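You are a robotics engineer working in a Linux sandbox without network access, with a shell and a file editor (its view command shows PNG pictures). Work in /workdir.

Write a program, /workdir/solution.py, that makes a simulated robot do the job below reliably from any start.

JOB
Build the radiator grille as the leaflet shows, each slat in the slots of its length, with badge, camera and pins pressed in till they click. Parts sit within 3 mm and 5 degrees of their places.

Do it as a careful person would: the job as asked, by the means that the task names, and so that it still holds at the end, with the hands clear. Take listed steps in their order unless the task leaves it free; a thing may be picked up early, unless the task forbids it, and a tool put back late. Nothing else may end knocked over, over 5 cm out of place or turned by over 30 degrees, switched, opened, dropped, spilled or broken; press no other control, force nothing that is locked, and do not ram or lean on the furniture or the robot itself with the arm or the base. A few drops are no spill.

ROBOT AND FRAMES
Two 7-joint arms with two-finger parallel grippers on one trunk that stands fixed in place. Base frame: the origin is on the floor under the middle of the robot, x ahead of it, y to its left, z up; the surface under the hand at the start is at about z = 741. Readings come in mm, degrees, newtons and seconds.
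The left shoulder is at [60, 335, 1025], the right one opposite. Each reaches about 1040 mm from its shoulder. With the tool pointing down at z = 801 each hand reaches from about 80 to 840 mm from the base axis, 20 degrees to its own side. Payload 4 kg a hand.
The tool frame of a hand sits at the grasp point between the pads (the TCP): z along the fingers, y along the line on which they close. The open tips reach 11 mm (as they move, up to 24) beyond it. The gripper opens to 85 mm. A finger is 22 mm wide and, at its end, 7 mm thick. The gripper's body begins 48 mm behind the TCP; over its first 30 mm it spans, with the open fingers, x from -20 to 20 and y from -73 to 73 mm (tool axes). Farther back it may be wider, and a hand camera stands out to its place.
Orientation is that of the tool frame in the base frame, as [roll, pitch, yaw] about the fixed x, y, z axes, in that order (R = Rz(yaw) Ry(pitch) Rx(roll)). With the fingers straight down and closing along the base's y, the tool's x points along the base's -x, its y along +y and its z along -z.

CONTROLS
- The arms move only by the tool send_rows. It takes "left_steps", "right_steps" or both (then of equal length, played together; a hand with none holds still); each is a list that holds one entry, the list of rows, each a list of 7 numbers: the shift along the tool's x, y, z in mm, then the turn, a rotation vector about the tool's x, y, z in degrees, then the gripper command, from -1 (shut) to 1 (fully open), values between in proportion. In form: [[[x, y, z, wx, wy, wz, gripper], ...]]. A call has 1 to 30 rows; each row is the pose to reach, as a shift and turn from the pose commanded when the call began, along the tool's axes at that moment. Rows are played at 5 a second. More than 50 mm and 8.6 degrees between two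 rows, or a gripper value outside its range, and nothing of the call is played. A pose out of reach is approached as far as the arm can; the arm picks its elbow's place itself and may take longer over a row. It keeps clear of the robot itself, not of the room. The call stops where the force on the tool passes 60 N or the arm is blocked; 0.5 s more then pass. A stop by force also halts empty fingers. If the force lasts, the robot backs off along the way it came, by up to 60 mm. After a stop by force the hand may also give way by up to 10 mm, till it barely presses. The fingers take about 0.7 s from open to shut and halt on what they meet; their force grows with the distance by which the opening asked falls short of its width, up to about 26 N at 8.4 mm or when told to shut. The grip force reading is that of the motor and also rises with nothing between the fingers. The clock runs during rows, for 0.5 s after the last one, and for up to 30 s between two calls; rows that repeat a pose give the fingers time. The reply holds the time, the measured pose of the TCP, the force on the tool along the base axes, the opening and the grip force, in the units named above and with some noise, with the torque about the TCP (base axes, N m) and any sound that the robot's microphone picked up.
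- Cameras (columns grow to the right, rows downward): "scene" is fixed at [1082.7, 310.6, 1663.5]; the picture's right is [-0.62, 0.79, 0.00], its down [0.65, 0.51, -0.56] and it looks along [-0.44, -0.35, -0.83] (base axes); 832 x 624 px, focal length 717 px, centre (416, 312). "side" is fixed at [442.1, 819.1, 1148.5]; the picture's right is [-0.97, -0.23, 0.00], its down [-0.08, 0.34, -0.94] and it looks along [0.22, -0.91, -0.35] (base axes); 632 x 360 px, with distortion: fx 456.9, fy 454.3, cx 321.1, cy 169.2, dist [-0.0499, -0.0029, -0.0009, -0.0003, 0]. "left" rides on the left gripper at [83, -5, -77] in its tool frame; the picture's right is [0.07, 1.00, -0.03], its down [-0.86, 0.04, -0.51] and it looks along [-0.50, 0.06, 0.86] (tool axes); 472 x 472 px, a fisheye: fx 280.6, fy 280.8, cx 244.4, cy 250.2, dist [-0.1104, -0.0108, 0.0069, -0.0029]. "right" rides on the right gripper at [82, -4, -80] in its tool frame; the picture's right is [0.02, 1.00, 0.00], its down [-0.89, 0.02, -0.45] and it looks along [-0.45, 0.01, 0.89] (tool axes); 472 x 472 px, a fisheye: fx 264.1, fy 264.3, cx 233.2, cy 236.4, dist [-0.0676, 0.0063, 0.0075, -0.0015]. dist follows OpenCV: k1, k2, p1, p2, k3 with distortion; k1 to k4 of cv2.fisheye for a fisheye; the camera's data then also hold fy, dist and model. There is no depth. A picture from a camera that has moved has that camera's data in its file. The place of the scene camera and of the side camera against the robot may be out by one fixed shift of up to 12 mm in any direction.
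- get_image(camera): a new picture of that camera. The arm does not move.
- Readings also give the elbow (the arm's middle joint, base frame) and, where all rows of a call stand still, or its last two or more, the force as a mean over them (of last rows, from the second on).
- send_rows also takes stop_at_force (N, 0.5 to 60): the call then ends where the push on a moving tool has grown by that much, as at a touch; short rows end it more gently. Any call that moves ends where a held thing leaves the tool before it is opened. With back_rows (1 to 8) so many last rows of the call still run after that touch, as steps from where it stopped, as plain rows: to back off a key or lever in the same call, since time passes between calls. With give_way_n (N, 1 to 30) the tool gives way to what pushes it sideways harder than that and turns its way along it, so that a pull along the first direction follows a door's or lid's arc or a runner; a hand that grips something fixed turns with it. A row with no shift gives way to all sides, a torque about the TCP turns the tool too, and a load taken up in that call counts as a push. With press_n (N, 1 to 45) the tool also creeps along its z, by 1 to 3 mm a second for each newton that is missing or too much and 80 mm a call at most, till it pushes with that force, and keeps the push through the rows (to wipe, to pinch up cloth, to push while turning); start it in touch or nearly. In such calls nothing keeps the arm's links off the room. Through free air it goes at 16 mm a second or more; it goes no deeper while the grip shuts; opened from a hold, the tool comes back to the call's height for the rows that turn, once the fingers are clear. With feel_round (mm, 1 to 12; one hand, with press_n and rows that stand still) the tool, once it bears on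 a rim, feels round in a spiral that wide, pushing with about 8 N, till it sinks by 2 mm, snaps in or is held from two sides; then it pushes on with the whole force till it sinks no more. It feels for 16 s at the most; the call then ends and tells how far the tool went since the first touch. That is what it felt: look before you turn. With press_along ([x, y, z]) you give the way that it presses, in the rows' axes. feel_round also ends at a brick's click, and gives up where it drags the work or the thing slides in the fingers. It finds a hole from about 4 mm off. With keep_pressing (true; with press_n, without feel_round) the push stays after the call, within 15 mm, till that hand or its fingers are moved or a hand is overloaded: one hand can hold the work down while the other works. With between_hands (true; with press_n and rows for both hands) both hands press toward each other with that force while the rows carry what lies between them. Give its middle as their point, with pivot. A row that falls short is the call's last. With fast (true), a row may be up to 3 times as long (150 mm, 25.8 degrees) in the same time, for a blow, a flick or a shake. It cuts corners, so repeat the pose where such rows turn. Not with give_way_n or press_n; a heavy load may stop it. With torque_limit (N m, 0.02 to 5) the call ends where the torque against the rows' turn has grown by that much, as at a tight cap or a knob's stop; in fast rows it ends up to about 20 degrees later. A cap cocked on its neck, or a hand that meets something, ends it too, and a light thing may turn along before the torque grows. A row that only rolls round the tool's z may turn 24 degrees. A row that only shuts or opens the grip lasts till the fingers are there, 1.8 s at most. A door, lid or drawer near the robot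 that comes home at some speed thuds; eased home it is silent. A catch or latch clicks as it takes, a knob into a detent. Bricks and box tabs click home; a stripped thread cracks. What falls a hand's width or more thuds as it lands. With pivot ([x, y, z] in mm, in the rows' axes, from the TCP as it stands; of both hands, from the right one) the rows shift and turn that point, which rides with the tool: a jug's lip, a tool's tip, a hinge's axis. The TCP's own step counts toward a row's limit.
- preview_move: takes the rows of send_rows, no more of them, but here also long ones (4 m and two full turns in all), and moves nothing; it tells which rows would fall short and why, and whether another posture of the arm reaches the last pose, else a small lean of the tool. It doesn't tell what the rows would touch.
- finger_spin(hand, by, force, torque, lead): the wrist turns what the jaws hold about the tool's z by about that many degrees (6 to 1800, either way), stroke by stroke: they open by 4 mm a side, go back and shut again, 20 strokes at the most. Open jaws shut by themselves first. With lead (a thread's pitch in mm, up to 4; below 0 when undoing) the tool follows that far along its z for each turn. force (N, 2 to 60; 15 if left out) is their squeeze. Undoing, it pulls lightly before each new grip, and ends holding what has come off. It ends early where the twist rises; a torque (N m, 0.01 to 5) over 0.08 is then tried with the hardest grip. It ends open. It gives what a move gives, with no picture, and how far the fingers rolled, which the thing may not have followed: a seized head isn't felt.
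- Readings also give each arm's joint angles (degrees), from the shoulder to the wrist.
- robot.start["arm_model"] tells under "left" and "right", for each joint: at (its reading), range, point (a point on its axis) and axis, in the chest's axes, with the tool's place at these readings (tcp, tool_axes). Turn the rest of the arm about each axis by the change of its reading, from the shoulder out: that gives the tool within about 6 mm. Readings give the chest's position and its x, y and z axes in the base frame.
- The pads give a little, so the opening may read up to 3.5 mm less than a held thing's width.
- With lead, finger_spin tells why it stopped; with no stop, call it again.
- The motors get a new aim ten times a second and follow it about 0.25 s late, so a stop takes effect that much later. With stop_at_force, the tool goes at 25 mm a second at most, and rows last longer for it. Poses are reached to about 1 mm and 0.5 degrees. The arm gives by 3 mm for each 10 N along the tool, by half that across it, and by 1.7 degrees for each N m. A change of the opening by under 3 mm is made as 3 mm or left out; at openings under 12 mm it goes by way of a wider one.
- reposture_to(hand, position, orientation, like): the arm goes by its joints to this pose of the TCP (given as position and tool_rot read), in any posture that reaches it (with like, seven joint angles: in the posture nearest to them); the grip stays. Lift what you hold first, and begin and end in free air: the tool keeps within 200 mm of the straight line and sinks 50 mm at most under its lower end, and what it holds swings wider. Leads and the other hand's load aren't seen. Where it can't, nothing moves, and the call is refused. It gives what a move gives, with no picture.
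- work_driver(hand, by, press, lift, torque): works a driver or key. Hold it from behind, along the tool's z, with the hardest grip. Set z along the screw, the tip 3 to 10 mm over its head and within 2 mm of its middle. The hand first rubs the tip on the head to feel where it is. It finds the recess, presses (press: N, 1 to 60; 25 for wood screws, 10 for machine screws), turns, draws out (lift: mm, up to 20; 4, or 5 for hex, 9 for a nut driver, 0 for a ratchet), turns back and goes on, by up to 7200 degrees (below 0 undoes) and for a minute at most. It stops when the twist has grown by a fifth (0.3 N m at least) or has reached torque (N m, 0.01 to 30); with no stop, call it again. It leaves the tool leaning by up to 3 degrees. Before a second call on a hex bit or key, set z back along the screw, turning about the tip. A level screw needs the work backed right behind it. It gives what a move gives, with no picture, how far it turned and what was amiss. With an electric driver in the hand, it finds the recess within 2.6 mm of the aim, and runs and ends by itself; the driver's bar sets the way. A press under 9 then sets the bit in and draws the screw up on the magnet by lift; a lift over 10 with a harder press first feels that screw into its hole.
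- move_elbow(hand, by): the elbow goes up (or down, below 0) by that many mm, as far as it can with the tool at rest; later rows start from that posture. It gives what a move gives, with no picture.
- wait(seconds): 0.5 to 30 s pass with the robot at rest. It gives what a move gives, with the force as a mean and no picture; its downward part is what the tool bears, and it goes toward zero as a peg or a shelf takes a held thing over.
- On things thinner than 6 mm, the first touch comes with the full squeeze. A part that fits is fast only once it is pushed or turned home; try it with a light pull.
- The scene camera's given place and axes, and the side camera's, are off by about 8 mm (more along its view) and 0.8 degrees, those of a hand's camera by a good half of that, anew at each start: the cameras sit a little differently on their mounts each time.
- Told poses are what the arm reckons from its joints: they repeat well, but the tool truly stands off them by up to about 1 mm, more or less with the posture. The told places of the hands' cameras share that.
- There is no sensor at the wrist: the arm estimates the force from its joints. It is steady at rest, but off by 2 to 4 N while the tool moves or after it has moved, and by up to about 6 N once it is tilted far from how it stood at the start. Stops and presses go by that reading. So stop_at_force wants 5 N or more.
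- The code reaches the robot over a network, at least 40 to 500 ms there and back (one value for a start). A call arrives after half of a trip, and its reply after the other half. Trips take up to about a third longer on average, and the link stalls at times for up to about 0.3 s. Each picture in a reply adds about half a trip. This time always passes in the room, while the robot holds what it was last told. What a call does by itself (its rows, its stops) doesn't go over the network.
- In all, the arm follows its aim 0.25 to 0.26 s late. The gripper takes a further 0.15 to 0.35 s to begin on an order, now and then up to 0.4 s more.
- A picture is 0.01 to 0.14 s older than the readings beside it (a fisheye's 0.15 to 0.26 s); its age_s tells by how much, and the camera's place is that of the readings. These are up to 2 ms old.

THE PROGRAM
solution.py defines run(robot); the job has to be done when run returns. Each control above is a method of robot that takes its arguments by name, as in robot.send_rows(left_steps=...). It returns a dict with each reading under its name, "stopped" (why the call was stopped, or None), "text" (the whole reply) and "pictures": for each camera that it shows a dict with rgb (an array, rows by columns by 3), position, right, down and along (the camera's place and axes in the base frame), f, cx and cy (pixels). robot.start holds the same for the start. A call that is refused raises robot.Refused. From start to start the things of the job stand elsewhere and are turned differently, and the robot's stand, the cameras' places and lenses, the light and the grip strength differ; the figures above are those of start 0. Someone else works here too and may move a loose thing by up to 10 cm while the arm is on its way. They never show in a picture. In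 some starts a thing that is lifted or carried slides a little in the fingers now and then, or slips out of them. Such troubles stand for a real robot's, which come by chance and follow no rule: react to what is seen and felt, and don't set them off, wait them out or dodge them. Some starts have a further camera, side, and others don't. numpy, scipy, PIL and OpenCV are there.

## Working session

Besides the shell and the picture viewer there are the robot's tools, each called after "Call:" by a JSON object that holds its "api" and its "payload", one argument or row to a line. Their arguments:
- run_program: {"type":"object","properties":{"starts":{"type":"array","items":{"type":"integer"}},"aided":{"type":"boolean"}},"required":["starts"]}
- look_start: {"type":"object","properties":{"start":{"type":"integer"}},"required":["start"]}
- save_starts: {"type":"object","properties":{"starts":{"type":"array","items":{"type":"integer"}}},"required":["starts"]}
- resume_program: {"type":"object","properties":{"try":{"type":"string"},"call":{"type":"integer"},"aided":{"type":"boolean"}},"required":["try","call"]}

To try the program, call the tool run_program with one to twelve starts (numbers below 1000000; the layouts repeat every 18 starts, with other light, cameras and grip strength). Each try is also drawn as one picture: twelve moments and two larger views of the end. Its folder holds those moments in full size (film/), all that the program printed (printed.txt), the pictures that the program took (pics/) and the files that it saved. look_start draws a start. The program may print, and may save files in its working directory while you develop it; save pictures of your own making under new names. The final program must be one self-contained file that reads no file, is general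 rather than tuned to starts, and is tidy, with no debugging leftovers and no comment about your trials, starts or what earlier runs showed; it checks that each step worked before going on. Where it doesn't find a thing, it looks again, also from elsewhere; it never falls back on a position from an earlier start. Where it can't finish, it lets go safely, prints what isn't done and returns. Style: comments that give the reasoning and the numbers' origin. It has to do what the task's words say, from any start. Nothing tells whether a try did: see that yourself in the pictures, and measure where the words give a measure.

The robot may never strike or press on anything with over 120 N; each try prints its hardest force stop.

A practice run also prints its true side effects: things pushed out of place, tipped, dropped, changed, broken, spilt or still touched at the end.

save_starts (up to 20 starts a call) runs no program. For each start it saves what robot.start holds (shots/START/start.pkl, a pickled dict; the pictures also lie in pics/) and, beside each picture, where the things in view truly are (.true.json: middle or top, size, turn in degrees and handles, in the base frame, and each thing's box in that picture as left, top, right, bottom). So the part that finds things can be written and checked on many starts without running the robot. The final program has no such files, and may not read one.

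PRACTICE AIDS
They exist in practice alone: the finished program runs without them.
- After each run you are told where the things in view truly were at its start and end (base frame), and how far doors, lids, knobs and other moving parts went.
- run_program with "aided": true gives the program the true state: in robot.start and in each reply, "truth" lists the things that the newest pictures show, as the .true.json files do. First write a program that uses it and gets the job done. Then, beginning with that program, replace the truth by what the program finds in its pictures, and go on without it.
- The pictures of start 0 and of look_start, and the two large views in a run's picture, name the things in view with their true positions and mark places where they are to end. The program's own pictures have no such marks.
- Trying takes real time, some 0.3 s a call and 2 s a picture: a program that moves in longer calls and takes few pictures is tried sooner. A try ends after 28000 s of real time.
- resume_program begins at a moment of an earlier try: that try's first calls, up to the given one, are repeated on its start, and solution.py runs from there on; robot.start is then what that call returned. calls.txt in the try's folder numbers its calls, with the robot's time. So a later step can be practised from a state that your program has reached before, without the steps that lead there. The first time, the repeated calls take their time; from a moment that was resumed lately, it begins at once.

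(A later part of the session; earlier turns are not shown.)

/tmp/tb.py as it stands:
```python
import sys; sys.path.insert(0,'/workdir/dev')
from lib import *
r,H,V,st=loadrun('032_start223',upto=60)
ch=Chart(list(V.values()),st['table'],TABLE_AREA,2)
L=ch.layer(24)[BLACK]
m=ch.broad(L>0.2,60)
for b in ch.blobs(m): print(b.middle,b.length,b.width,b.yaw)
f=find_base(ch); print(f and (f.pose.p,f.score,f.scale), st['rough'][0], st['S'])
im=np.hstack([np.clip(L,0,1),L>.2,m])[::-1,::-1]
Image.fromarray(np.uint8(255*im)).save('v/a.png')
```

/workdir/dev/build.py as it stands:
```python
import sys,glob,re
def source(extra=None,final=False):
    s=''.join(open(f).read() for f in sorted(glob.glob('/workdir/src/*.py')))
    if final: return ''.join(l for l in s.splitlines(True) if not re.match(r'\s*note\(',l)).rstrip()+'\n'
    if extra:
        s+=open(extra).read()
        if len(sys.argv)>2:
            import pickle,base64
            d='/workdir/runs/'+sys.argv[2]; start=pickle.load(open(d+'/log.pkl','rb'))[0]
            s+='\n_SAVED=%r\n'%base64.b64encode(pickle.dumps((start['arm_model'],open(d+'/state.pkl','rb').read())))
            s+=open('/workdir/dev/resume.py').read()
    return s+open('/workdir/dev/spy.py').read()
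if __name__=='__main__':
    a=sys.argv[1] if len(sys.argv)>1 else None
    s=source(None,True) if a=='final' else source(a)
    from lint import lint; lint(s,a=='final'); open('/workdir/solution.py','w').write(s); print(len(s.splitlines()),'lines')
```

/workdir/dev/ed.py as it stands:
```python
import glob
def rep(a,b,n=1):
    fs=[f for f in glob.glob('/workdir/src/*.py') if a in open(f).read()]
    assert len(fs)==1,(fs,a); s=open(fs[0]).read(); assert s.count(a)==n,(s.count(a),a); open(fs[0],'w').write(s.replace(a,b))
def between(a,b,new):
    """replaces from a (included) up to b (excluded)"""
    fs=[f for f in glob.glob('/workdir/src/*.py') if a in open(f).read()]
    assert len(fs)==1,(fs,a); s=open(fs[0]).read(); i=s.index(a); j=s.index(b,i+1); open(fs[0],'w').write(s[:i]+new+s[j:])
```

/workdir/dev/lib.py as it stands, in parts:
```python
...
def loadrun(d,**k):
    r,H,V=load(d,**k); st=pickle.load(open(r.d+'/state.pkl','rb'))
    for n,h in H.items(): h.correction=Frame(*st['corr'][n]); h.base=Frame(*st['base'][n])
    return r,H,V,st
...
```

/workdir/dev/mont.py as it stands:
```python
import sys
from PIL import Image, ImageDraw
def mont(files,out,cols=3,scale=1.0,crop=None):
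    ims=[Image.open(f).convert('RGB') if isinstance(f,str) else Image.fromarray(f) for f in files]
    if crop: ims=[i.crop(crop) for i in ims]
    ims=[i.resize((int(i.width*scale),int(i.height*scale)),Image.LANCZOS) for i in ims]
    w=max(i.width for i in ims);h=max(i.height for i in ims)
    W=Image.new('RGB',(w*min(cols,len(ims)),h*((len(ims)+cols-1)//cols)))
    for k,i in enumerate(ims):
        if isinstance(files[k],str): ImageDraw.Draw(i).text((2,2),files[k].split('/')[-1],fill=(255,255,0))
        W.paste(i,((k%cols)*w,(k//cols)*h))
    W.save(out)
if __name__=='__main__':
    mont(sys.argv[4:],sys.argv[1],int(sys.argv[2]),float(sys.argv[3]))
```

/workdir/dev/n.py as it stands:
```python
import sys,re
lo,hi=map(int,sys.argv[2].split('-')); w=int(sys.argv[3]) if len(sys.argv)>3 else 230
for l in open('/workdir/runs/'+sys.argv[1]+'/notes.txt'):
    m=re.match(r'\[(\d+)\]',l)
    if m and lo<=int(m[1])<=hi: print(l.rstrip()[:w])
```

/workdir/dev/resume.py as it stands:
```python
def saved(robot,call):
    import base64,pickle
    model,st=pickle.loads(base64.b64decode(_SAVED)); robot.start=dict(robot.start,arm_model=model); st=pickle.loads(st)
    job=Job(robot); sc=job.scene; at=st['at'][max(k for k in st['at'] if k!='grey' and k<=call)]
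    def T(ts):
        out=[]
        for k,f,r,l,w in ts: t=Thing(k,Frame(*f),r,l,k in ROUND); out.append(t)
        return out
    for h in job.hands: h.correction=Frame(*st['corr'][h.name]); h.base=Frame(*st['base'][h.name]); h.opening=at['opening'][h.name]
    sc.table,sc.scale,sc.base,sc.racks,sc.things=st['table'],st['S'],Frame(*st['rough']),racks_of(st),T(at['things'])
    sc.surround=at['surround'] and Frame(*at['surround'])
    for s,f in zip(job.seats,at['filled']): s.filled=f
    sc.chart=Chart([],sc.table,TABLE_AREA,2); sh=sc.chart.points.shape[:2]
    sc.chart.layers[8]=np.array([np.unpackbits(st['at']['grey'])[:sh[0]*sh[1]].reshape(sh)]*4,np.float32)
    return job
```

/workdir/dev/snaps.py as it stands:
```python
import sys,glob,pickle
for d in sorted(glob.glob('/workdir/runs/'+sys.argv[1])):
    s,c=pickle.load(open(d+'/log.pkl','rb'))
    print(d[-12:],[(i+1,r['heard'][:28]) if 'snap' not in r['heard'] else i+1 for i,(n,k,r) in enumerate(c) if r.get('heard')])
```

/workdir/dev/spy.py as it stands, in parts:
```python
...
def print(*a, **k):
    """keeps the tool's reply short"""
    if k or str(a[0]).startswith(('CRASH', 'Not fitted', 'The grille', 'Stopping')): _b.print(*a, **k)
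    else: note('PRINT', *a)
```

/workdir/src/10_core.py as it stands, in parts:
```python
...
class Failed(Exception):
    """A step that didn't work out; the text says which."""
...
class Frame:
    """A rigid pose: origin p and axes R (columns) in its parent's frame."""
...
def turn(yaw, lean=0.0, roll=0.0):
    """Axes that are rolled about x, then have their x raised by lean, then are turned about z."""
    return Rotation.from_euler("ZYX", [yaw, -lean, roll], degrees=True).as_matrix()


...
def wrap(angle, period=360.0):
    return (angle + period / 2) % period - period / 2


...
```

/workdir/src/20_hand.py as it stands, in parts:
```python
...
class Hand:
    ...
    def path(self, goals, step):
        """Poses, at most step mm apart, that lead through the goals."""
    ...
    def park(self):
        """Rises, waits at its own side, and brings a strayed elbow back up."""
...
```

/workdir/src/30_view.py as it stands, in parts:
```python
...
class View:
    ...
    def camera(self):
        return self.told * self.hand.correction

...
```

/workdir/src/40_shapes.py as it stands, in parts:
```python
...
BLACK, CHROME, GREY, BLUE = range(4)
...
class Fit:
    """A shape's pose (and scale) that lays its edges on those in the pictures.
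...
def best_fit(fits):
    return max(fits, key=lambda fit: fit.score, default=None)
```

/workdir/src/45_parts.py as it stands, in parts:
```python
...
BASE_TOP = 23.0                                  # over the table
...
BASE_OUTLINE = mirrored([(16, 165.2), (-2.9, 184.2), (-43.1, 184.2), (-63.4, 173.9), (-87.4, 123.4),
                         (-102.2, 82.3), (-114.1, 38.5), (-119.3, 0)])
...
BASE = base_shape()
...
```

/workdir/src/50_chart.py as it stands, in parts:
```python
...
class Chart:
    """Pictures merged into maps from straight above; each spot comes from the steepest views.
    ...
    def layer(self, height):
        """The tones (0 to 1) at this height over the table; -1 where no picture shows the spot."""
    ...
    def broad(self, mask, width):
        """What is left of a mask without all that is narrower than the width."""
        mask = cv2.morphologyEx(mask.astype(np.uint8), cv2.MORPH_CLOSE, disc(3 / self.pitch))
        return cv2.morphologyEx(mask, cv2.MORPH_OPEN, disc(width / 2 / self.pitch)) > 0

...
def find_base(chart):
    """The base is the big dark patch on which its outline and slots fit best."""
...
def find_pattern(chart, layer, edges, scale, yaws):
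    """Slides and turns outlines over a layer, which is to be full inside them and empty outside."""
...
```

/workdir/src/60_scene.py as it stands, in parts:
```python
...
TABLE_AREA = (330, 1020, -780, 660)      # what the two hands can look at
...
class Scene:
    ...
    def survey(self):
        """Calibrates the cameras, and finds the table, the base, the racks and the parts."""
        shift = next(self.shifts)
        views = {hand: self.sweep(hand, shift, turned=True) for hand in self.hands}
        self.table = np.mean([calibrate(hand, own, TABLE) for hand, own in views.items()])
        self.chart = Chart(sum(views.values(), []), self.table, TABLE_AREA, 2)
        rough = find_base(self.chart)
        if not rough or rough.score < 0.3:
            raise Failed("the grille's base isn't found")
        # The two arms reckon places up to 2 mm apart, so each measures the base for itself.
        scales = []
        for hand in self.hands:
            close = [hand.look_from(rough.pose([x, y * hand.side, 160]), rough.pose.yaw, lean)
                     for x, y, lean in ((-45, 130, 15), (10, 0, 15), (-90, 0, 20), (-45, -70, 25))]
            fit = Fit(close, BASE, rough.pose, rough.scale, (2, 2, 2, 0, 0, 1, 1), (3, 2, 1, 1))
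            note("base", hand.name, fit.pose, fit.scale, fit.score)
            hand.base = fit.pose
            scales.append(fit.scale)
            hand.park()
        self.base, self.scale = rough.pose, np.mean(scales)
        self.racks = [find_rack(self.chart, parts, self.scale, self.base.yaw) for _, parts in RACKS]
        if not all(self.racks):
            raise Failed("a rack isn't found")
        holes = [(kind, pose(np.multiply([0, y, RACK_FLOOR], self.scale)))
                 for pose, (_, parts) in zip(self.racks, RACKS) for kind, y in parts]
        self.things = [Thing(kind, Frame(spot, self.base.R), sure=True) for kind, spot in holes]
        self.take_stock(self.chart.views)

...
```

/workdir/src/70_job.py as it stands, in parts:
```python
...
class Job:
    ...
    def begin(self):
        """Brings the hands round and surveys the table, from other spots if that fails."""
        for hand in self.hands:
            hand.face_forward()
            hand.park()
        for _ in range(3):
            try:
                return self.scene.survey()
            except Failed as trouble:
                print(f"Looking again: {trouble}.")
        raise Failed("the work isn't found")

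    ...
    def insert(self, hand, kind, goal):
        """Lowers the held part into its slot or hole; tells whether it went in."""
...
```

View /workdir/v/a.png

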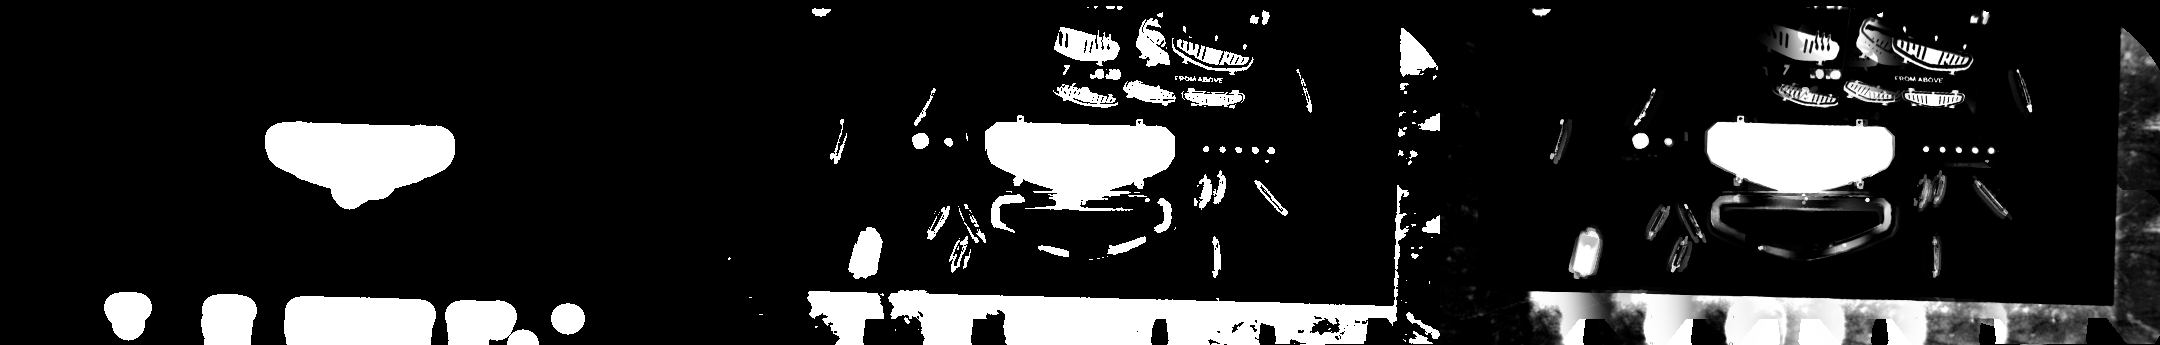

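```bash
cd /workdir && python - <<'E'
import sys; sys.path.insert(0,'dev')
from ed import *
between('def find_base(chart):','def find_pattern(','''def find_base(chart):
    """The base is the big dark patch on which its outline and slots fit best."""
    # Glare on it calls for a low threshold, the dark walls of a surround beside it for a high one.
    blobs = [blob for threshold in (0.2, 0.6)
             for blob in chart.blobs(chart.broad(chart.layer(24)[BLACK] > threshold, 60))]
    fits = []
    for blob in blobs:
        scale = blob.length / np.ptp(BASE_OUTLINE[:, 1])
        if 0.8 < scale < 1.35:
            # The guess goes by the straight far edge, since loose parts may adjoin the near one.
            patch = Frame([*blob.middle, chart.table], turn(wrap(blob.yaw + 90, 180)))
            origin = [blob.width / 2 - BASE_OUTLINE[:, 0].max() * scale, 0, BASE_TOP * scale]
            fits.append(Fit(chart.views, BASE, patch * Frame(origin), scale,
                            (5, 5, 1, 0, 0, 3, 3), (8, 5, 3, 2, 1.5)))
    return best_fit(fits)


''')
E
cat dev/t_stock.py; cat > dev/t_base.py <<'E'
import sys; sys.path.insert(0,'/workdir/dev')
from lib import *
import lib
seen=[]
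ob=lib.best_fit
def bf(f):
    f=list(f); seen[:]=[round(float(x.score),2) for x in f]; return ob(f)
lib.best_fit=bf
for pat in sys.argv[1:]:
  for d in sorted(glob.glob('/workdir/runs/'+pat)):
    if not os.path.exists(d+'/log.pkl'): continue
    r,H,V,st=loadrun(d,upto=60)
    ch=Chart([v for v in V.values() if v.camera.p[2]>925],st['table'],TABLE_AREA,2)
    f=find_base(ch); print(d[-12:],f and (f.pose.p-st['rough'][0]).round(1),f and round(f.scale-st['S'],3),seen)
E
time python dev/t_base.py '024*' '026*' '032*'
```

```text
"""re-runs take_stock on every logged survey/scan and compares with the truth"""
import sys; sys.path.insert(0,'dev')
from lib import *
import lib,re
lib.note=lambda *a:None
for d in sorted(x for a in sys.argv[1:] for x in glob.glob('runs/'+a)):
    if not os.path.exists(d+'/log.pkl'): continue
    L=open(d+'/notes.txt').read().splitlines(); r=Replay(d[5:]); ims=sorted(k+1 for k in r.files); n=16 if d[5:8]>='026' else 12
    cs=[(int(m[1]),m[2]) for l in L if (m:=re.match(r'\[(\d+)\] stock (.*)',l))]; last=None; out=[]
    for j,(c,old) in enumerate(cs):
        key=re.sub(r"[-\d., ]",'',old)
        if key==last: continue
        last=key; mine=[i for i in ims if i<=c]; mine=mine[-n-18:-8] if j==0 else mine[-n:]
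        sc=scene_of(d[5:],mine[0],mine[-1]); t0=time.time(); sc.take_stock(sc.chart.views); T={}
        for i in mine:
            tt=r.calls[i-1][2].get('truth') or []
            for t in (tt['things'] if isinstance(tt,dict) else tt): T[t['name'],tuple(t['centre'])]=t
        T=list(T.values()); ol=np.float32(sc.outline(sc.base,BASE_OUTLINE)[:,:2]); msg=[]
        loose=[t for t in T if cv2.pointPolygonTest(ol,t['centre'][:2],True)<0 and any(k in t['name'] for k in sc.wanted())]
        for t in loose:
            near=[x for x in sc.things if norm(x.place.p[:2]-t['centre'][:2])<14]
            if not any(x.kind and x.kind in t['name'] and (x.rest==UPRIGHT)==(t['tilt']<30) for x in near): msg.append(('MISS',t['name'],t['centre'],t['tilt'],[(x.kind,x.rest) for x in near]))
        msg+=[('EXTRA',x.kind,x.rest,x.place.p[:2].round().tolist()) for x in sc.things if not x.on_stem and not any(norm(x.place.p[:2]-t['centre'][:2])<14 for t in loose)]
        out.append(f'{c}:'+(str(msg).replace('.0','').replace("'",'') if msg else 'ok'))
    print(d[5:],*out,flush=True)
/024_start16 [ 0.1  0.2 -0.1] -0.001 [0.91, 0.91]
/024_start18 [ 0.1 -0.5 -0.1] -0.002 [0.94, 0.94]
/024_start19 [ 0.1 -0.2 -0. ] 0.001 [0.89, 0.89]
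/024_start24 [-0.8  0.7 -1.1] 0.0 [0.81, 0.81]
/024_start27 [ 0.3 -1.  -0.3] -0.003 [0.88, 0.88]
/024_start28 [ 0.2 -0.5  0.1] -0.002 [0.9, 0.9]
/024_start29 [ 0.5 -0.5  0.4] 0.002 [0.9, 0.9]
/024_start30 [-0.  -0.2  0.2] 0.003 [0.91, 0.91]
/024_start31 [0. 0. 0.] 0.003 [0.93, 0.92]
/024_start32 [ 0.1 -0.  -0. ] 0.001 [0.93, 0.93]
/024_start35 [13.9 20.2 -5.4] -0.145 [0.22, 0.26]
s/024_start8 [0. 0. 0.] -0.003 [0.94, 0.94]
026_start100 [ 0. -0. -0.] -0.001 [0.92, 0.92]
026_start101 [ 0. -0. -0.] 0.0 [0.92, 0.91]
026_start102 [ 0. -0. -0.] -0.0 [0.92, 0.92]
026_start104 [ 0. -0. -0.] 0.0 [0.92, 0.92]
026_start105 [ 0. -0. -0.] 0.004 [0.91, 0.9]
026_start106 [ 0.  0. -0.] -0.002 [0.97, 0.97]
026_start107 [ 0.  0. -0.] 0.003 [0.91, 0.91]
026_start108 [ 0. -0. -0.] -0.002 [0.94, 0.94]
026_start109 [ 0.  0. -0.] 0.001 [0.94, 0.94]
032_start216 [-0.  0.  0.] 0.0 [0.95, 0.95]
032_start217 [ 0.  0. -0.] 0.0 [0.95, 0.95]
032_start218 [ 0.  0. -0.] -0.005 [0.95, 0.95]
032_start219 [ 0. -0. -0.] -0.0 [0.93, 0.93]
032_start220 [ 0.  0. -0.] 0.001 [0.94, 0.94]
032_start221 [ 0.  0. -0.] -0.001 [0.96, 0.96]
032_start222 [ 0.  0. -0.] 0.001 [0.92, 0.92]
032_start223 [ 0.1 -0.2  0.1] -0.004 [0.03, 0.93, 0.93]
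032_start224 [ 0. -0. -0.] -0.0 [0.92, 0.92]
real	0m49.535s
user	0m49.249s
sys	0m0.304s
```

```bash
cd /workdir && sed -i 's/032_start223/024_start35/; s/ch=Chart(list(V.values())/ch=Chart([v for v in V.values() if v.camera.p[2]>925]/' /tmp/tb.py && python /tmp/tb.py; head -4 runs/024_start35/notes.txt | cut -c1-200
```

```text
[659.31 -60.61] 363.7237948136994 188.86109936252785 79.32857043048102
(array([732.34, -69.72, 769.32]), np.float64(0.2617371695481874), np.float64(0.9534354429824338)) [718.49 -89.88 774.76] 1.0982565752220892
[52] PRINT Looking again: the grille's base isn't found.
[106] base left <[719.32, -91.12, 772.68] -3.80> 1.1 0.83
[115] base right <[718.75, -89.7, 774.72] -3.73> 1.1 0.81
[116] pattern 1.0 <[666.0, -406.0, 748.22] -3.63>
```

View /workdir/v/a.png

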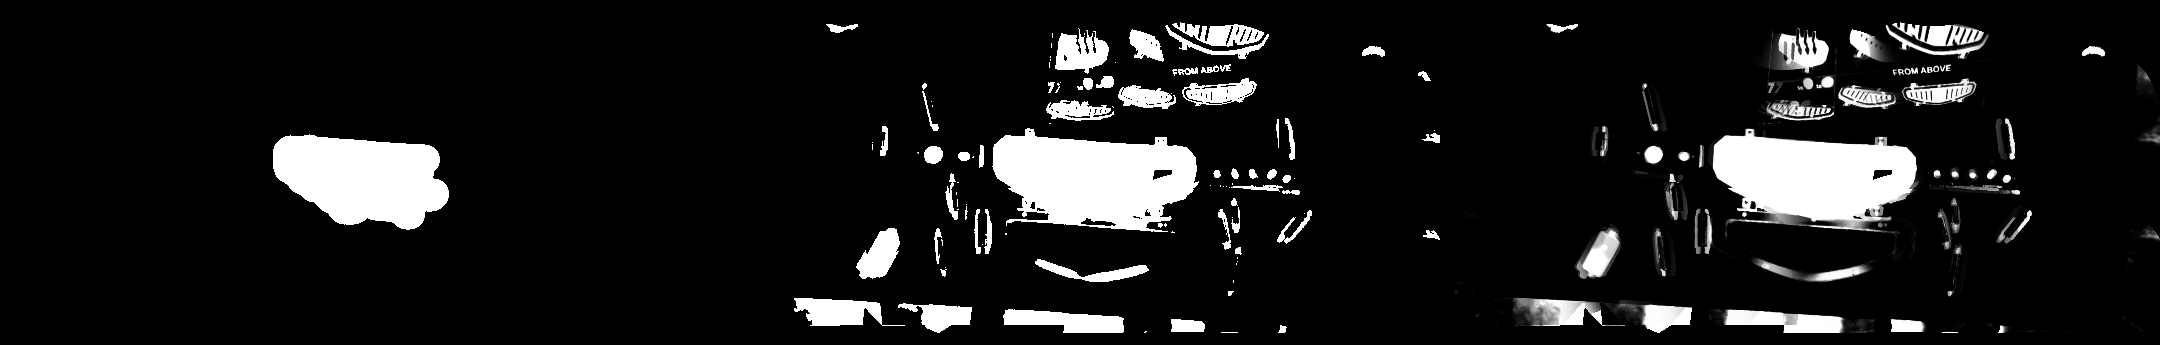

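```bash
cd /workdir && python - <<'E'
import sys; sys.path.insert(0,'dev')
from ed import *
rep('''    # Glare on it calls''','''    dark = np.abs(chart.layer(24)[BLACK])      # a spot that no picture shows is to make no hole
    # Glare on it calls''')
rep('''    blobs = [blob for threshold in (0.2, 0.6)
             for blob in chart.blobs(chart.broad(chart.layer(24)[BLACK] > threshold, 60))]
''','''    blobs = [blob for level in (0.2, 0.6) for blob in chart.blobs(chart.broad(dark > level, 60))]
''')
rep('if not rough or rough.score < 0.3:','if not rough or rough.score < 0.45:')
rep('''            hand.base = fit.pose
            scales.append(fit.scale)
            hand.park()
''','''            hand.park()
            if fit.score < 0.35:
                raise Failed(f"the {hand.name} hand doesn't make out the base from close by")
            hand.base = fit.pose
            scales.append(fit.scale)
''')
E
python dev/t_base.py '024_start35' '032*' | cut -c1-70; grep -h "\] base" runs/0{24,26,32}_*/notes.txt | awk '{print $NF}' | sort -n | head -3; python dev/n.py 032_start219 280-345 150 | grep -v reply; python dev/build.py
```

```text
/024_start35 [ 0.4 -0.3 -0.2] -0.004 [0.81, 0.81]
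032_start216 [-0.  0.  0.] 0.0 [0.95, 0.11, 0.95]
032_start217 [ 0.  0. -0.] 0.0 [0.95, 0.95]
032_start218 [ 0.  0. -0.] -0.005 [0.95, 0.95]
032_start219 [ 0. -0. -0.] -0.0 [0.93, 0.93]
032_start220 [ 0.  0. -0.] 0.001 [0.94, 0.94]
032_start221 [ 0.  0. -0.] -0.001 [0.96, 0.96]
032_start222 [ 0.  0. -0.] 0.001 [0.92, 0.92]
032_start223 [ 0.1 -0.2  0.1] -0.004 [0.93, 0.93]
032_start224 [ 0. -0. -0.] -0.0 [0.92, 0.92]
0.81
0.81
0.81
[290] PRINT surround: it slipped out of the fingers; trying again.
[327] surround [(0.35), (0.8), (0.8)] <[684.99, -80.64, 766.21] -2.50>
[327] stock []
[329] SUR <[684.72, -80.37, 766.18] -2.51> 0.75 None
[331] SUR <[685.28, -81.0, 766.25] -2.55> 0.75 None
[339] LAID [[0.0, 0.5, 0.4], [0.6, 0.2, 0.1]]
2013 lines
```

Call:
{"api": "run_program", "payload": {
  "starts": [225,226,227,228,229,230,231,232,233]
}}

```text
start 225: the program ran to its end; ended at 997 s after 466 calls; force stops 0; side effects: none; picture: runs/033_start225/film.png
truly, at the start (base frame, mm): longest slat middle [600.0, 306.0, 751.0], turned -64.0 degrees; longest slat middle [666.0, -227.0, 751.0], turned -82.0 degrees; long slat middle [757.0, 460.0, 751.0], turned 106.0 degrees; long slat middle [441.0, 265.0, 751.0], turned 116.0 degrees; medium slat middle [624.0, -508.0, 751.0], turned -71.0 degrees; medium slat middle [593.0, -276.0, 751.0], turned 120.0 degrees; short slat middle [496.0, -348.0, 751.0], turned 89.0 degrees; short slat middle [563.0, -430.0, 751.0], turned -75.0 degrees; shortest slat middle [568.0, 243.0, 751.0], turned 96.0 degrees; shortest slat middle [785.0, 266.0, 751.0], turned 123.0 degrees; centre bar middle [467.0, 396.0, 749.0], turned -82.0 degrees; grille surround middle [503.0, 5.0, 745.0], turned -71.0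 degrees; ring badge middle [688.0, 307.0, 755.0], turned -87.0 degrees; front camera middle [691.0, 251.0, 756.0], turned -87.0 degrees; push pin middle [719.0, -264.0, 759.0], turned -87.0 degrees; push pin middle [721.0, -297.0, 759.0], turned -87.0 degrees
truly, at the end (base frame, mm): longest slat middle [685.0, -55.0, 766.0], turned -87.0 degrees; longest slat middle [681.0, 28.0, 766.0], turned -87.0 degrees; long slat middle [690.0, -80.0, 766.0], turned 93.0 degrees; long slat middle [683.0, 54.0, 766.0], turned 93.0 degrees; medium slat middle [695.0, -105.0, 766.0], turned -87.0 degrees; medium slat middle [686.0, 79.0, 766.0], turned 93.0 degrees; short slat middle [689.0, 104.0, 766.0], turned 93.0 degrees; short slat middle [702.0, -129.0, 766.0], turned -87.0 degrees; shortest slat middle [693.0, 130.0, 766.0], turned 93.0 degrees; shortest slat middle [709.0, -153.0, 766.0], turned 93.0 degrees; centre bar middle [679.0, -13.0, 764.0], turned -87.0 degrees; grille surround middle [680.0, -14.0, 769.0], turned -87.0 degrees; ring badge middle [694.0, -12.0, 772.0], turned -88.0 degrees; front camera middle [654.0, -14.0, 774.0], turned -87.0 degrees; push pin middle [737.0, -10.0, 772.0], turned -87.0 degrees; push pin middle [636.0, 66.0, 773.0], turned -87.0 degrees
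The grille is built.

start 226: the program ran to its end; ended at 1144 s after 540 calls; force stops 1, the hardest at 60 N; side effects: none; picture: runs/033_start226/film.png
truly, at the start (base frame, mm): longest slat middle [707.0, -534.0, 752.0], turned -103.0 degrees; longest slat middle [605.0, 234.0, 752.0], turned 95.0 degrees; long slat middle [653.0, 132.0, 752.0], turned -117.0 degrees; long slat middle [587.0, -489.0, 752.0], turned -78.0 degrees; medium slat middle [830.0, 197.0, 752.0], turned -69.0 degrees; medium slat middle [532.0, -370.0, 752.0], turned -103.0 degrees; short slat middle [647.0, -360.0, 752.0], turned -58.0 degrees; short slat middle [620.0, -448.0, 752.0], turned -97.0 degrees; shortest slat middle [703.0, 366.0, 752.0], turned -100.0 degrees; shortest slat middle [571.0, 186.0, 752.0], turned 123.0 degrees; centre bar middle [565.0, 306.0, 750.0], turned -67.0 degrees; grille surround middle [567.0, -149.0, 746.0], turned -79.0 degrees; ring badge middle [710.0, 239.0, 756.0], turned -85.0 degrees; front camera middle [715.0, 184.0, 758.0], turned -85.0 degrees; push pin middle [757.0, -331.0, 760.0], turned -85.0 degrees; push pin middle [760.0, -363.0, 760.0], turned -85.0 degrees
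truly, at the end (base frame, mm): longest slat middle [717.0, -121.0, 767.0], turned -85.0 degrees; longest slat middle [711.0, -40.0, 767.0], turned 95.0 degrees; long slat middle [711.0, -15.0, 767.0], turned -85.0 degrees; long slat middle [722.0, -146.0, 767.0], turned -85.0 degrees; medium slat middle [714.0, 10.0, 767.0], turned -85.0 degrees; medium slat middle [729.0, -170.0, 767.0], turned -85.0 degrees; short slat middle [716.0, 36.0, 767.0], turned -85.0 degrees; short slat middle [735.0, -195.0, 767.0], turned -85.0 degrees; shortest slat middle [744.0, -220.0, 767.0], turned -85.0 degrees; shortest slat middle [720.0, 61.0, 767.0], turned 95.0 degrees; centre bar middle [710.0, -80.0, 765.0], turned -85.0 degrees; grille surround middle [711.0, -81.0, 771.0], turned -85.0 degrees; ring badge middle [725.0, -79.0, 773.0], turned -85.0 degrees; front camera middle [685.0, -82.0, 775.0], turned -88.0 degrees; push pin middle [768.0, -76.0, 772.0], turned -85.0 degrees; push pin middle [665.0, -3.0, 772.0], turned -85.0 degrees
The grille is built.

start 227: the program ran to its end; ended at 1253 s after 583 calls; force stops 0; side effects: none; picture: runs/033_start227/film.png
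truly, at the start (base frame, mm): longest slat middle [570.0, 173.0, 762.0], turned -97.0 degrees; longest slat middle [543.0, -370.0, 762.0], turned -91.0 degrees; long slat middle [569.0, 217.0, 762.0], turned -109.0 degrees; long slat middle [772.0, 371.0, 762.0], turned -72.0 degrees; medium slat middle [779.0, -519.0, 762.0], turned -108.0 degrees; medium slat middle [728.0, 325.0, 762.0], turned -71.0 degrees; short slat middle [564.0, -452.0, 762.0], turned 121.0 degrees; short slat middle [522.0, -414.0, 762.0], turned -107.0 degrees; shortest slat middle [530.0, -317.0, 762.0], turned 86.0 degrees; shortest slat middle [851.0, 267.0, 762.0], turned -64.0 degrees; centre bar middle [605.0, 357.0, 759.0], turned -105.0 degrees; grille surround middle [521.0, -76.0, 755.0], turned -96.0 degrees; ring badge middle [729.0, 241.0, 766.0], turned -92.0 degrees; front camera middle [727.0, 177.0, 768.0], turned -92.0 degrees; push pin middle [705.0, -324.0, 771.0], turned -92.0 degrees; push pin middle [703.0, -362.0, 771.0], turned -92.0 degrees
truly, at the end (base frame, mm): longest slat middle [694.0, -33.0, 779.0], turned -93.0 degrees; longest slat middle [690.0, -127.0, 779.0], turned -92.0 degrees; long slat middle [699.0, -4.0, 779.0], turned -93.0 degrees; long slat middle [693.0, -156.0, 779.0], turned -92.0 degrees; medium slat middle [696.0, -185.0, 779.0], turned -93.0 degrees; medium slat middle [705.0, 24.0, 779.0], turned -92.0 degrees; short slat middle [700.0, -214.0, 779.0], turned 87.0 degrees; short slat middle [712.0, 53.0, 779.0], turned -93.0 degrees; shortest slat middle [706.0, -244.0, 779.0], turned 88.0 degrees; shortest slat middle [720.0, 82.0, 779.0], turned -92.0 degrees; centre bar middle [688.0, -80.0, 776.0], turned -92.0 degrees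; grille surround middle [688.0, -80.0, 783.0], turned -92.0 degrees; ring badge middle [705.0, -80.0, 786.0], turned -95.0 degrees; front camera middle [659.0, -78.0, 788.0], turned -93.0 degrees; push pin middle [755.0, -83.0, 785.0], turned -92.0 degrees; push pin middle [647.0, 15.0, 785.0], turned -92.0 degrees
The grille is built.

start 228: the program ran to its end; ended at 1467 s after 599 calls; force stops 0; side effects: none; picture: runs/033_start228/film.png
truly, at the start (base frame, mm): longest slat middle [632.0, -418.0, 754.0], turned 113.0 degrees; longest slat middle [575.0, 255.0, 754.0], turned -95.0 degrees; long slat middle [808.0, 342.0, 754.0], turned 124.0 degrees; long slat middle [482.0, -412.0, 754.0], turned -87.0 degrees; medium slat middle [619.0, -320.0, 754.0], turned -103.0 degrees; medium slat middle [610.0, -365.0, 754.0], turned -77.0 degrees; short slat middle [457.0, 222.0, 754.0], turned -65.0 degrees; short slat middle [596.0, 406.0, 754.0], turned -105.0 degrees; shortest slat middle [597.0, 146.0, 754.0], turned 102.0 degrees; shortest slat middle [627.0, -554.0, 754.0], turned 64.0 degrees; centre bar middle [529.0, 352.0, 751.0], turned -72.0 degrees; grille surround middle [492.0, -100.0, 747.0], turned -93.0 degrees; ring badge middle [708.0, 268.0, 757.0], turned -89.0 degrees; front camera middle [709.0, 208.0, 759.0], turned -89.0 degrees; push pin middle [719.0, -301.0, 762.0], turned -89.0 degrees; push pin middle [719.0, -336.0, 762.0], turned -89.0 degrees
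truly, at the end (base frame, mm): longest slat middle [692.0, -97.0, 770.0], turned 91.0 degrees; longest slat middle [690.0, -9.0, 770.0], turned -89.0 degrees; long slat middle [693.0, 17.0, 770.0], turned 91.0 degrees; long slat middle [695.0, -123.0, 770.0], turned -89.0 degrees; medium slat middle [697.0, 44.0, 770.0], turned -89.0 degrees; medium slat middle [700.0, -150.0, 770.0], turned -89.0 degrees; short slat middle [701.0, 72.0, 770.0], turned -89.0 degrees; short slat middle [706.0, -177.0, 770.0], turned -89.0 degrees; shortest slat middle [707.0, 99.0, 770.0], turned 91.0 degrees; shortest slat middle [713.0, -204.0, 770.0], turned 91.0 degrees; centre bar middle [687.0, -53.0, 767.0], turned -89.0 degrees; grille surround middle [688.0, -53.0, 773.0], turned -89.0 degrees; ring badge middle [703.0, -52.0, 777.0], turned -89.0 degrees; front camera middle [660.0, -53.0, 779.0], turned -94.0 degrees; push pin middle [749.0, -52.0, 775.0], turned -89.0 degrees; push pin middle [644.0, 33.0, 775.0], turned -88.0 degrees
The grille is built.

start 229: the program ran to its end; ended at 1215 s after 497 calls; force stops 0; side effects: none; picture: runs/033_start229/film.png
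truly, at the start (base frame, mm): longest slat middle [588.0, 164.0, 745.0], turned 83.0 degrees; longest slat middle [605.0, -318.0, 745.0], turned -71.0 degrees; long slat middle [578.0, 248.0, 745.0], turned -55.0 degrees; long slat middle [624.0, -421.0, 745.0], turned -89.0 degrees; medium slat middle [614.0, -278.0, 745.0], turned 97.0 degrees; medium slat middle [596.0, 332.0, 745.0], turned -82.0 degrees; short slat middle [573.0, -360.0, 745.0], turned -67.0 degrees; short slat middle [806.0, 315.0, 745.0], turned -92.0 degrees; shortest slat middle [678.0, 414.0, 745.0], turned -103.0 degrees; shortest slat middle [665.0, -483.0, 745.0], turned -91.0 degrees; centre bar middle [567.0, 428.0, 742.0], turned -80.0 degrees; grille surround middle [511.0, -59.0, 738.0], turned -99.0 degrees; ring badge middle [711.0, 293.0, 748.0], turned -87.0 degrees; front camera middle [714.0, 233.0, 750.0], turned -87.0 degrees; push pin middle [743.0, -275.0, 753.0], turned -87.0 degrees; push pin middle [745.0, -310.0, 753.0], turned -87.0 degrees
truly, at the end (base frame, mm): longest slat middle [704.0, 16.0, 761.0], turned 93.0 degrees; longest slat middle [708.0, -73.0, 761.0], turned -87.0 degrees; long slat middle [706.0, 43.0, 761.0], turned -87.0 degrees; long slat middle [714.0, -99.0, 761.0], turned -87.0 degrees; medium slat middle [719.0, -126.0, 761.0], turned 93.0 degrees; medium slat middle [708.0, 71.0, 761.0], turned -87.0 degrees; short slat middle [726.0, -153.0, 761.0], turned -87.0 degrees; short slat middle [712.0, 98.0, 761.0], turned -87.0 degrees; shortest slat middle [716.0, 125.0, 761.0], turned -87.0 degrees; shortest slat middle [734.0, -179.0, 761.0], turned -86.0 degrees; centre bar middle [702.0, -28.0, 758.0], turned -87.0 degrees; grille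 surround middle [703.0, -29.0, 764.0], turned -87.0 degrees; ring badge middle [718.0, -27.0, 767.0], turned -87.0 degrees; front camera middle [675.0, -30.0, 769.0], turned -91.0 degrees; push pin middle [764.0, -25.0, 766.0], turned -86.0 degrees; push pin middle [655.0, 56.0, 766.0], turned -87.0 degrees
The grille is built.

start 230: the program ran to its end; ended at 1142 s after 507 calls; force stops 0; side effects: none; picture: runs/033_start230/film.png
truly, at the start (base frame, mm): longest slat middle [613.0, 204.0, 746.0], turned -79.0 degrees; longest slat middle [557.0, -359.0, 746.0], turned -89.0 degrees; long slat middle [660.0, -280.0, 746.0], turned 75.0 degrees; long slat middle [584.0, -424.0, 746.0], turned -106.0 degrees; medium slat middle [795.0, 363.0, 746.0], turned -99.0 degrees; medium slat middle [584.0, 239.0, 746.0], turned -98.0 degrees; short slat middle [548.0, 300.0, 746.0], turned -82.0 degrees; short slat middle [713.0, 443.0, 746.0], turned -72.0 degrees; shortest slat middle [524.0, -308.0, 746.0], turned -73.0 degrees; shortest slat middle [792.0, -447.0, 746.0], turned 119.0 degrees; centre bar middle [570.0, 389.0, 744.0], turned -109.0 degrees; grille surround middle [518.0, -59.0, 740.0], turned -99.0 degrees; ring badge middle [718.0, 293.0, 750.0], turned -89.0 degrees; front camera middle [719.0, 228.0, 752.0], turned -89.0 degrees; push pin middle [730.0, -273.0, 756.0], turned -89.0 degrees; push pin middle [730.0, -311.0, 756.0], turned -89.0 degrees
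truly, at the end (base frame, mm): longest slat middle [700.0, 16.0, 764.0], turned -89.0 degrees; longest slat middle [702.0, -77.0, 764.0], turned -89.0 degrees; long slat middle [703.0, 45.0, 764.0], turned 91.0 degrees; long slat middle [706.0, -106.0, 764.0], turned -89.0 degrees; medium slat middle [712.0, -135.0, 764.0], turned -89.0 degrees; medium slat middle [707.0, 75.0, 764.0], turned -89.0 degrees; short slat middle [712.0, 104.0, 764.0], turned -89.0 degrees; short slat middle [718.0, -164.0, 764.0], turned -89.0 degrees; shortest slat middle [719.0, 133.0, 764.0], turned -89.0 degrees; shortest slat middle [725.0, -193.0, 764.0], turned 91.0 degrees; centre bar middle [697.0, -30.0, 761.0], turned -89.0 degrees; grille surround middle [697.0, -31.0, 767.0], turned -89.0 degrees; ring badge middle [714.0, -30.0, 771.0], turned -94.0 degrees; front camera middle [668.0, -31.0, 773.0], turned -89.0 degrees; push pin middle [764.0, -29.0, 770.0], turned -89.0 degrees; push pin middle [650.0, 62.0, 770.0], turned -87.0 degrees
The grille is built.

start 231: the program ran to its end; ended at 2006 s after 915 calls; force stops 0; side effects: none; picture: runs/033_start231/film.png
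truly, at the start (base frame, mm): longest slat middle [593.0, -439.0, 757.0], turned -104.0 degrees; longest slat middle [534.0, -314.0, 757.0], turned -108.0 degrees; long slat middle [575.0, 199.0, 757.0], turned 87.0 degrees; long slat middle [589.0, 317.0, 757.0], turned 111.0 degrees; medium slat middle [800.0, 358.0, 757.0], turned 77.0 degrees; medium slat middle [578.0, 264.0, 757.0], turned 100.0 degrees; short slat middle [736.0, 447.0, 757.0], turned -61.0 degrees; short slat middle [613.0, -273.0, 757.0], turned -69.0 degrees; shortest slat middle [691.0, -473.0, 757.0], turned -61.0 degrees; shortest slat middle [651.0, -218.0, 757.0], turned -107.0 degrees; centre bar middle [536.0, 356.0, 754.0], turned -81.0 degrees; grille surround middle [509.0, -43.0, 750.0], turned -85.0 degrees; ring badge middle [699.0, 302.0, 760.0], turned -87.0 degrees; front camera middle [702.0, 237.0, 763.0], turned -87.0 degrees; push pin middle [724.0, -264.0, 766.0], turned -87.0 degrees; push pin middle [726.0, -301.0, 766.0], turned -87.0 degrees
truly, at the end (base frame, mm): longest slat middle [692.0, -69.0, 774.0], turned -87.0 degrees; longest slat middle [689.0, 25.0, 774.0], turned -88.0 degrees; long slat middle [691.0, 55.0, 774.0], turned 93.0 degrees; long slat middle [697.0, -97.0, 774.0], turned 93.0 degrees; medium slat middle [703.0, -126.0, 774.0], turned 93.0 degrees; medium slat middle [694.0, 84.0, 774.0], turned 93.0 degrees; short slat middle [710.0, -155.0, 774.0], turned -87.0 degrees; short slat middle [698.0, 112.0, 774.0], turned -87.0 degrees; shortest slat middle [718.0, -183.0, 774.0], turned -87.0 degrees; shortest slat middle [703.0, 142.0, 774.0], turned -87.0 degrees; centre bar middle [686.0, -22.0, 771.0], turned -87.0 degrees;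 grille surround middle [686.0, -22.0, 778.0], turned -87.0 degrees; ring badge middle [703.0, -21.0, 781.0], turned -122.0 degrees; front camera middle [657.0, -23.0, 783.0], turned -89.0 degrees; push pin middle [753.0, -19.0, 780.0], turned -88.0 degrees; push pin middle [637.0, 69.0, 780.0], turned -87.0 degrees
The grille is built.

start 232: the program ran to its end; ended at 1067 s after 504 calls; force stops 0; side effects: none; picture: runs/033_start232/film.png
truly, at the start (base frame, mm): longest slat middle [546.0, -406.0, 759.0], turned 78.0 degrees; longest slat middle [623.0, 161.0, 759.0], turned 65.0 degrees; long slat middle [643.0, 97.0, 759.0], turned 97.0 degrees; long slat middle [568.0, -357.0, 759.0], turned -76.0 degrees; medium slat middle [547.0, 240.0, 759.0], turned 78.0 degrees; medium slat middle [813.0, 240.0, 759.0], turned 58.0 degrees; short slat middle [689.0, -623.0, 759.0], turned 83.0 degrees; short slat middle [750.0, 310.0, 759.0], turned -108.0 degrees; shortest slat middle [421.0, -413.0, 759.0], turned -111.0 degrees; shortest slat middle [448.0, -495.0, 759.0], turned -111.0 degrees; centre bar middle [547.0, 293.0, 757.0], turned -90.0 degrees; grille surround middle [505.0, -90.0, 753.0], turned -88.0 degrees; ring badge middle [746.0, 183.0, 763.0], turned -96.0 degrees; front camera middle [739.0, 123.0, 765.0], turned -96.0 degrees; push pin middle [684.0, -383.0, 768.0], turned -96.0 degrees; push pin middle [680.0, -418.0, 768.0], turned -96.0 degrees
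truly, at the end (base frame, mm): longest slat middle [683.0, -177.0, 775.0], turned 84.0 degrees; longest slat middle [693.0, -91.0, 775.0], turned 84.0 degrees; long slat middle [699.0, -64.0, 775.0], turned 84.0 degrees; long slat middle [684.0, -204.0, 775.0], turned -96.0 degrees; medium slat middle [706.0, -38.0, 775.0], turned 84.0 degrees; medium slat middle [685.0, -231.0, 775.0], turned 84.0 degrees; short slat middle [687.0, -259.0, 775.0], turned 84.0 degrees; short slat middle [714.0, -11.0, 775.0], turned -96.0 degrees; shortest slat middle [724.0, 15.0, 775.0], turned -96.0 degrees; shortest slat middle [690.0, -286.0, 775.0], turned -96.0 degrees; centre bar middle [684.0, -133.0, 773.0], turned -96.0 degrees; grille surround middle [685.0, -133.0, 779.0], turned -96.0 degrees; ring badge middle [700.0, -135.0, 782.0], turned -96.0 degrees; front camera middle [658.0, -130.0, 784.0], turned -101.0 degrees; push pin middle [746.0, -140.0, 781.0], turned -95.0 degrees; push pin middle [652.0, -42.0, 781.0], turned -96.0 degrees
The grille is built.

start 233: the program ran to its end; ended at 1754 s after 924 calls; force stops 0; side effects: none; picture: runs/033_start233/film.png
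truly, at the start (base frame, mm): longest slat middle [808.0, 235.0, 760.0], turned -76.0 degrees; longest slat middle [473.0, -371.0, 760.0], turned -100.0 degrees; long slat middle [512.0, 213.0, 760.0], turned -84.0 degrees; long slat middle [561.0, 133.0, 760.0], turned -90.0 degrees; medium slat middle [741.0, -476.0, 760.0], turned -82.0 degrees; medium slat middle [570.0, -494.0, 760.0], turned -130.0 degrees; short slat middle [625.0, 186.0, 760.0], turned -83.0 degrees; short slat middle [559.0, -348.0, 760.0], turned -77.0 degrees; shortest slat middle [735.0, 336.0, 760.0], turned -94.0 degrees; shortest slat middle [590.0, -371.0, 760.0], turned -85.0 degrees; centre bar middle [509.0, 339.0, 757.0], turned -119.0 degrees; grille surround middle [522.0, -84.0, 753.0], turned -94.0 degrees; ring badge middle [709.0, 231.0, 764.0], turned -94.0 degrees; front camera middle [706.0, 171.0, 766.0], turned -94.0 degrees; push pin middle [673.0, -336.0, 769.0], turned -94.0 degrees; push pin middle [671.0, -371.0, 769.0], turned -94.0 degrees
truly, at the end (base frame, mm): longest slat middle [663.0, -132.0, 776.0], turned -94.0 degrees; longest slat middle [669.0, -44.0, 776.0], turned -94.0 degrees; long slat middle [665.0, -160.0, 776.0], turned -93.0 degrees; long slat middle [674.0, -17.0, 776.0], turned -94.0 degrees; medium slat middle [667.0, -187.0, 776.0], turned -94.0 degrees; medium slat middle [681.0, 10.0, 776.0], turned -94.0 degrees; short slat middle [687.0, 38.0, 776.0], turned -94.0 degrees; short slat middle [671.0, -215.0, 776.0], turned 86.0 degrees; shortest slat middle [676.0, -242.0, 776.0], turned -94.0 degrees; shortest slat middle [695.0, 65.0, 776.0], turned 86.0 degrees; centre bar middle [662.0, -87.0, 774.0], turned -94.0 degrees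; grille surround middle [522.0, -84.0, 753.0], turned -94.0 degrees; ring badge middle [709.0, 231.0, 764.0], turned -94.0 degrees; front camera middle [706.0, 171.0, 766.0], turned -94.0 degrees; push pin middle [673.0, -336.0, 769.0], turned -94.0 degrees; push pin middle [671.0, -371.0, 769.0], turned -94.0 degrees
Stopping: the surround couldn't be fitted.
Not fitted: surround, pin, pin, pin, pin, pin, badge, camera
```

```bash
cd /workdir; for d in runs/033_*; do echo "== $d"; grep "PRINT\|LOST\|FETCH\|HANDOVER\|REFUSED\|FELT" $d/notes.txt | cut -c1-150 | head -24; done; python dev/snaps.py '033*'; grep "surround\|SUR" runs/033_start233/notes.txt | cut -c1-150 | head -12
```

```text
== runs/033_start225
[216] FELT [-1.86, -1.44, -1.3]
== runs/033_start226
[255] PRINT shortest slat: no hand reaches both the part and its seat; trying again.
[258] PRINT shortest slat: no hand reaches both the part and its seat; trying again.
[264] FETCH [-0.2, -0.05, -0.08] 10.4
== runs/033_start227
[193] PRINT medium slat: it slipped out of the fingers.
[197] LOST medium slat None
[239] FETCH [-0.3, 0.31, -0.21] 18.1
[251] FETCH [-0.35, 0.35, 0.19] 26.7
[268] HANDOVER [-0.23, -0.52, 0.69] 11.6 11.96
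== runs/033_start228
[444] PRINT badge: it isn't where it was; trying again.
[513] PRINT camera: it isn't where it was; trying again.
[558] PRINT camera: the part has been moved; trying again.
== runs/033_start229
== runs/033_start230
== runs/033_start231
[146] FELT [-0.32, -0.45, -0.18]
[454] PRINT badge: it slipped out of the fingers.
[458] LOST badge None
[501] FETCH [0.03, 0.34, 0.13] 42.8
[534] FETCH [0.18, 0.7, 0.1] 21.2
[550] FETCH [-0.42, -0.45, -0.07] 42.4
[566] FETCH [-0.11, 0.05, 0.13] 42.0
[600] PRINT badge: it slipped out of the fingers.
[604] LOST badge None
[664] FETCH [0.28, 0.48, -0.27] 21.2
[696] FETCH [-0.35, 0.41, -0.46] 21.2
[728] FETCH [0.01, 0.21, -0.17] 21.2
[760] FETCH [0.29, 0.34, -0.06] 21.2
[776] FETCH [0.53, 0.16, -0.42] 21.2
[778] PRINT badge: it slipped out of the fingers; trying again.
== runs/033_start232
== runs/033_start233
[92] FELT [0.66, 0.42, 1.26]
[231] PRINT short slat: it slipped out of the fingers.
[235] LOST short slat None
[239] PRINT short slat: from close by the part looks different; trying again.
[246] FETCH [0.07, -0.02, 9.44] 0.0
[251] FETCH [3.37, 0.38, 8.84] 0.0
[257] FETCH [0.56, 0.05, 9.14] 0.0
[259] PRINT short slat: the right hand didn't get there (stopped in row 3 (right hand): the held thing left the tool; the commanded pose is now the me
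[265] FETCH [0.4, -0.15, 0.54] 25.2
[278] FETCH [0.15, -0.05, -0.56] 25.2
[295] HANDOVER [0.41, 0.43, -0.44] 11.6 11.28
[347] FETCH [0.05, -0.3, -0.36] 25.2
[359] FETCH [0.0, -0.15, 0.14] 25.2
[376] HANDOVER [0.41, -0.27, 0.36] 11.2 11.28
[430] PRINT shortest slat: it slipped out of the fingers.
[434] LOST shortest slat None
[468] PRINT surround: it slipped out of the fingers; trying again.
[518] PRINT surround: it slipped out of the fingers; trying again.
[570] PRINT surround: it slipped out of the fingers; trying again.
[620] PRINT surround: it slipped out of the fingers; trying again.
[672] PRINT surround: it slipped out of the fingers; trying again.
[722] PRINT surround: it slipped out of the fingers; trying again.
[774] PRINT surround: it slipped out of the fingers; trying again.
[824] PRINT surround: it slipped out of the fingers; trying again.
033_start225 [310, 330, 350, 371, 391, 418, 443]
033_start226 [337, 367, 397, 428, 458, 489, 519]
033_start227 [409, 434, 464, 484, 510, 541, 560]
033_start228 [319, 349, 379, 410, 435, 503, 579]
033_start229 [322, 347, 377, 403, 428, 448, 474]
033_start230 [318, 348, 378, 409, 439, 465, 484]
033_start231 [323, 353, 383, 409, 439, 857, 892]
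033_start232 [319, 349, 379, 410, 435, 455, 481]
033_start233 []
[78] surround [(0.77)] <[521.11, -84.5, 747.66] -4.44>
[342] surround [(0.8)] <[521.27, -84.25, 747.66] -4.54>
[456] SUR <[520.71, -82.86, 747.66] -4.58> 0.78 None
[458] SUR <[521.08, -84.27, 747.66] -4.67> 0.77 None
[468] PRINT surround: it slipped out of the fingers; trying again.
[504] surround [(0.84), (0.84), (0.16)] <[521.18, -83.99, 746.41] -4.50>
[506] SUR <[520.58, -82.5, 746.41] -4.57> 0.75 None
[508] SUR <[520.98, -84.85, 746.41] -4.45> 0.81 None
[518] PRINT surround: it slipped out of the fingers; trying again.
[556] surround [(0.84), (0.83), (0.16)] <[521.21, -84.12, 746.36] -4.50>
[558] SUR <[520.57, -82.56, 746.36] -4.62> 0.71 None
[560] SUR <[521.29, -84.7, 746.37] -4.49> 0.81 None
```

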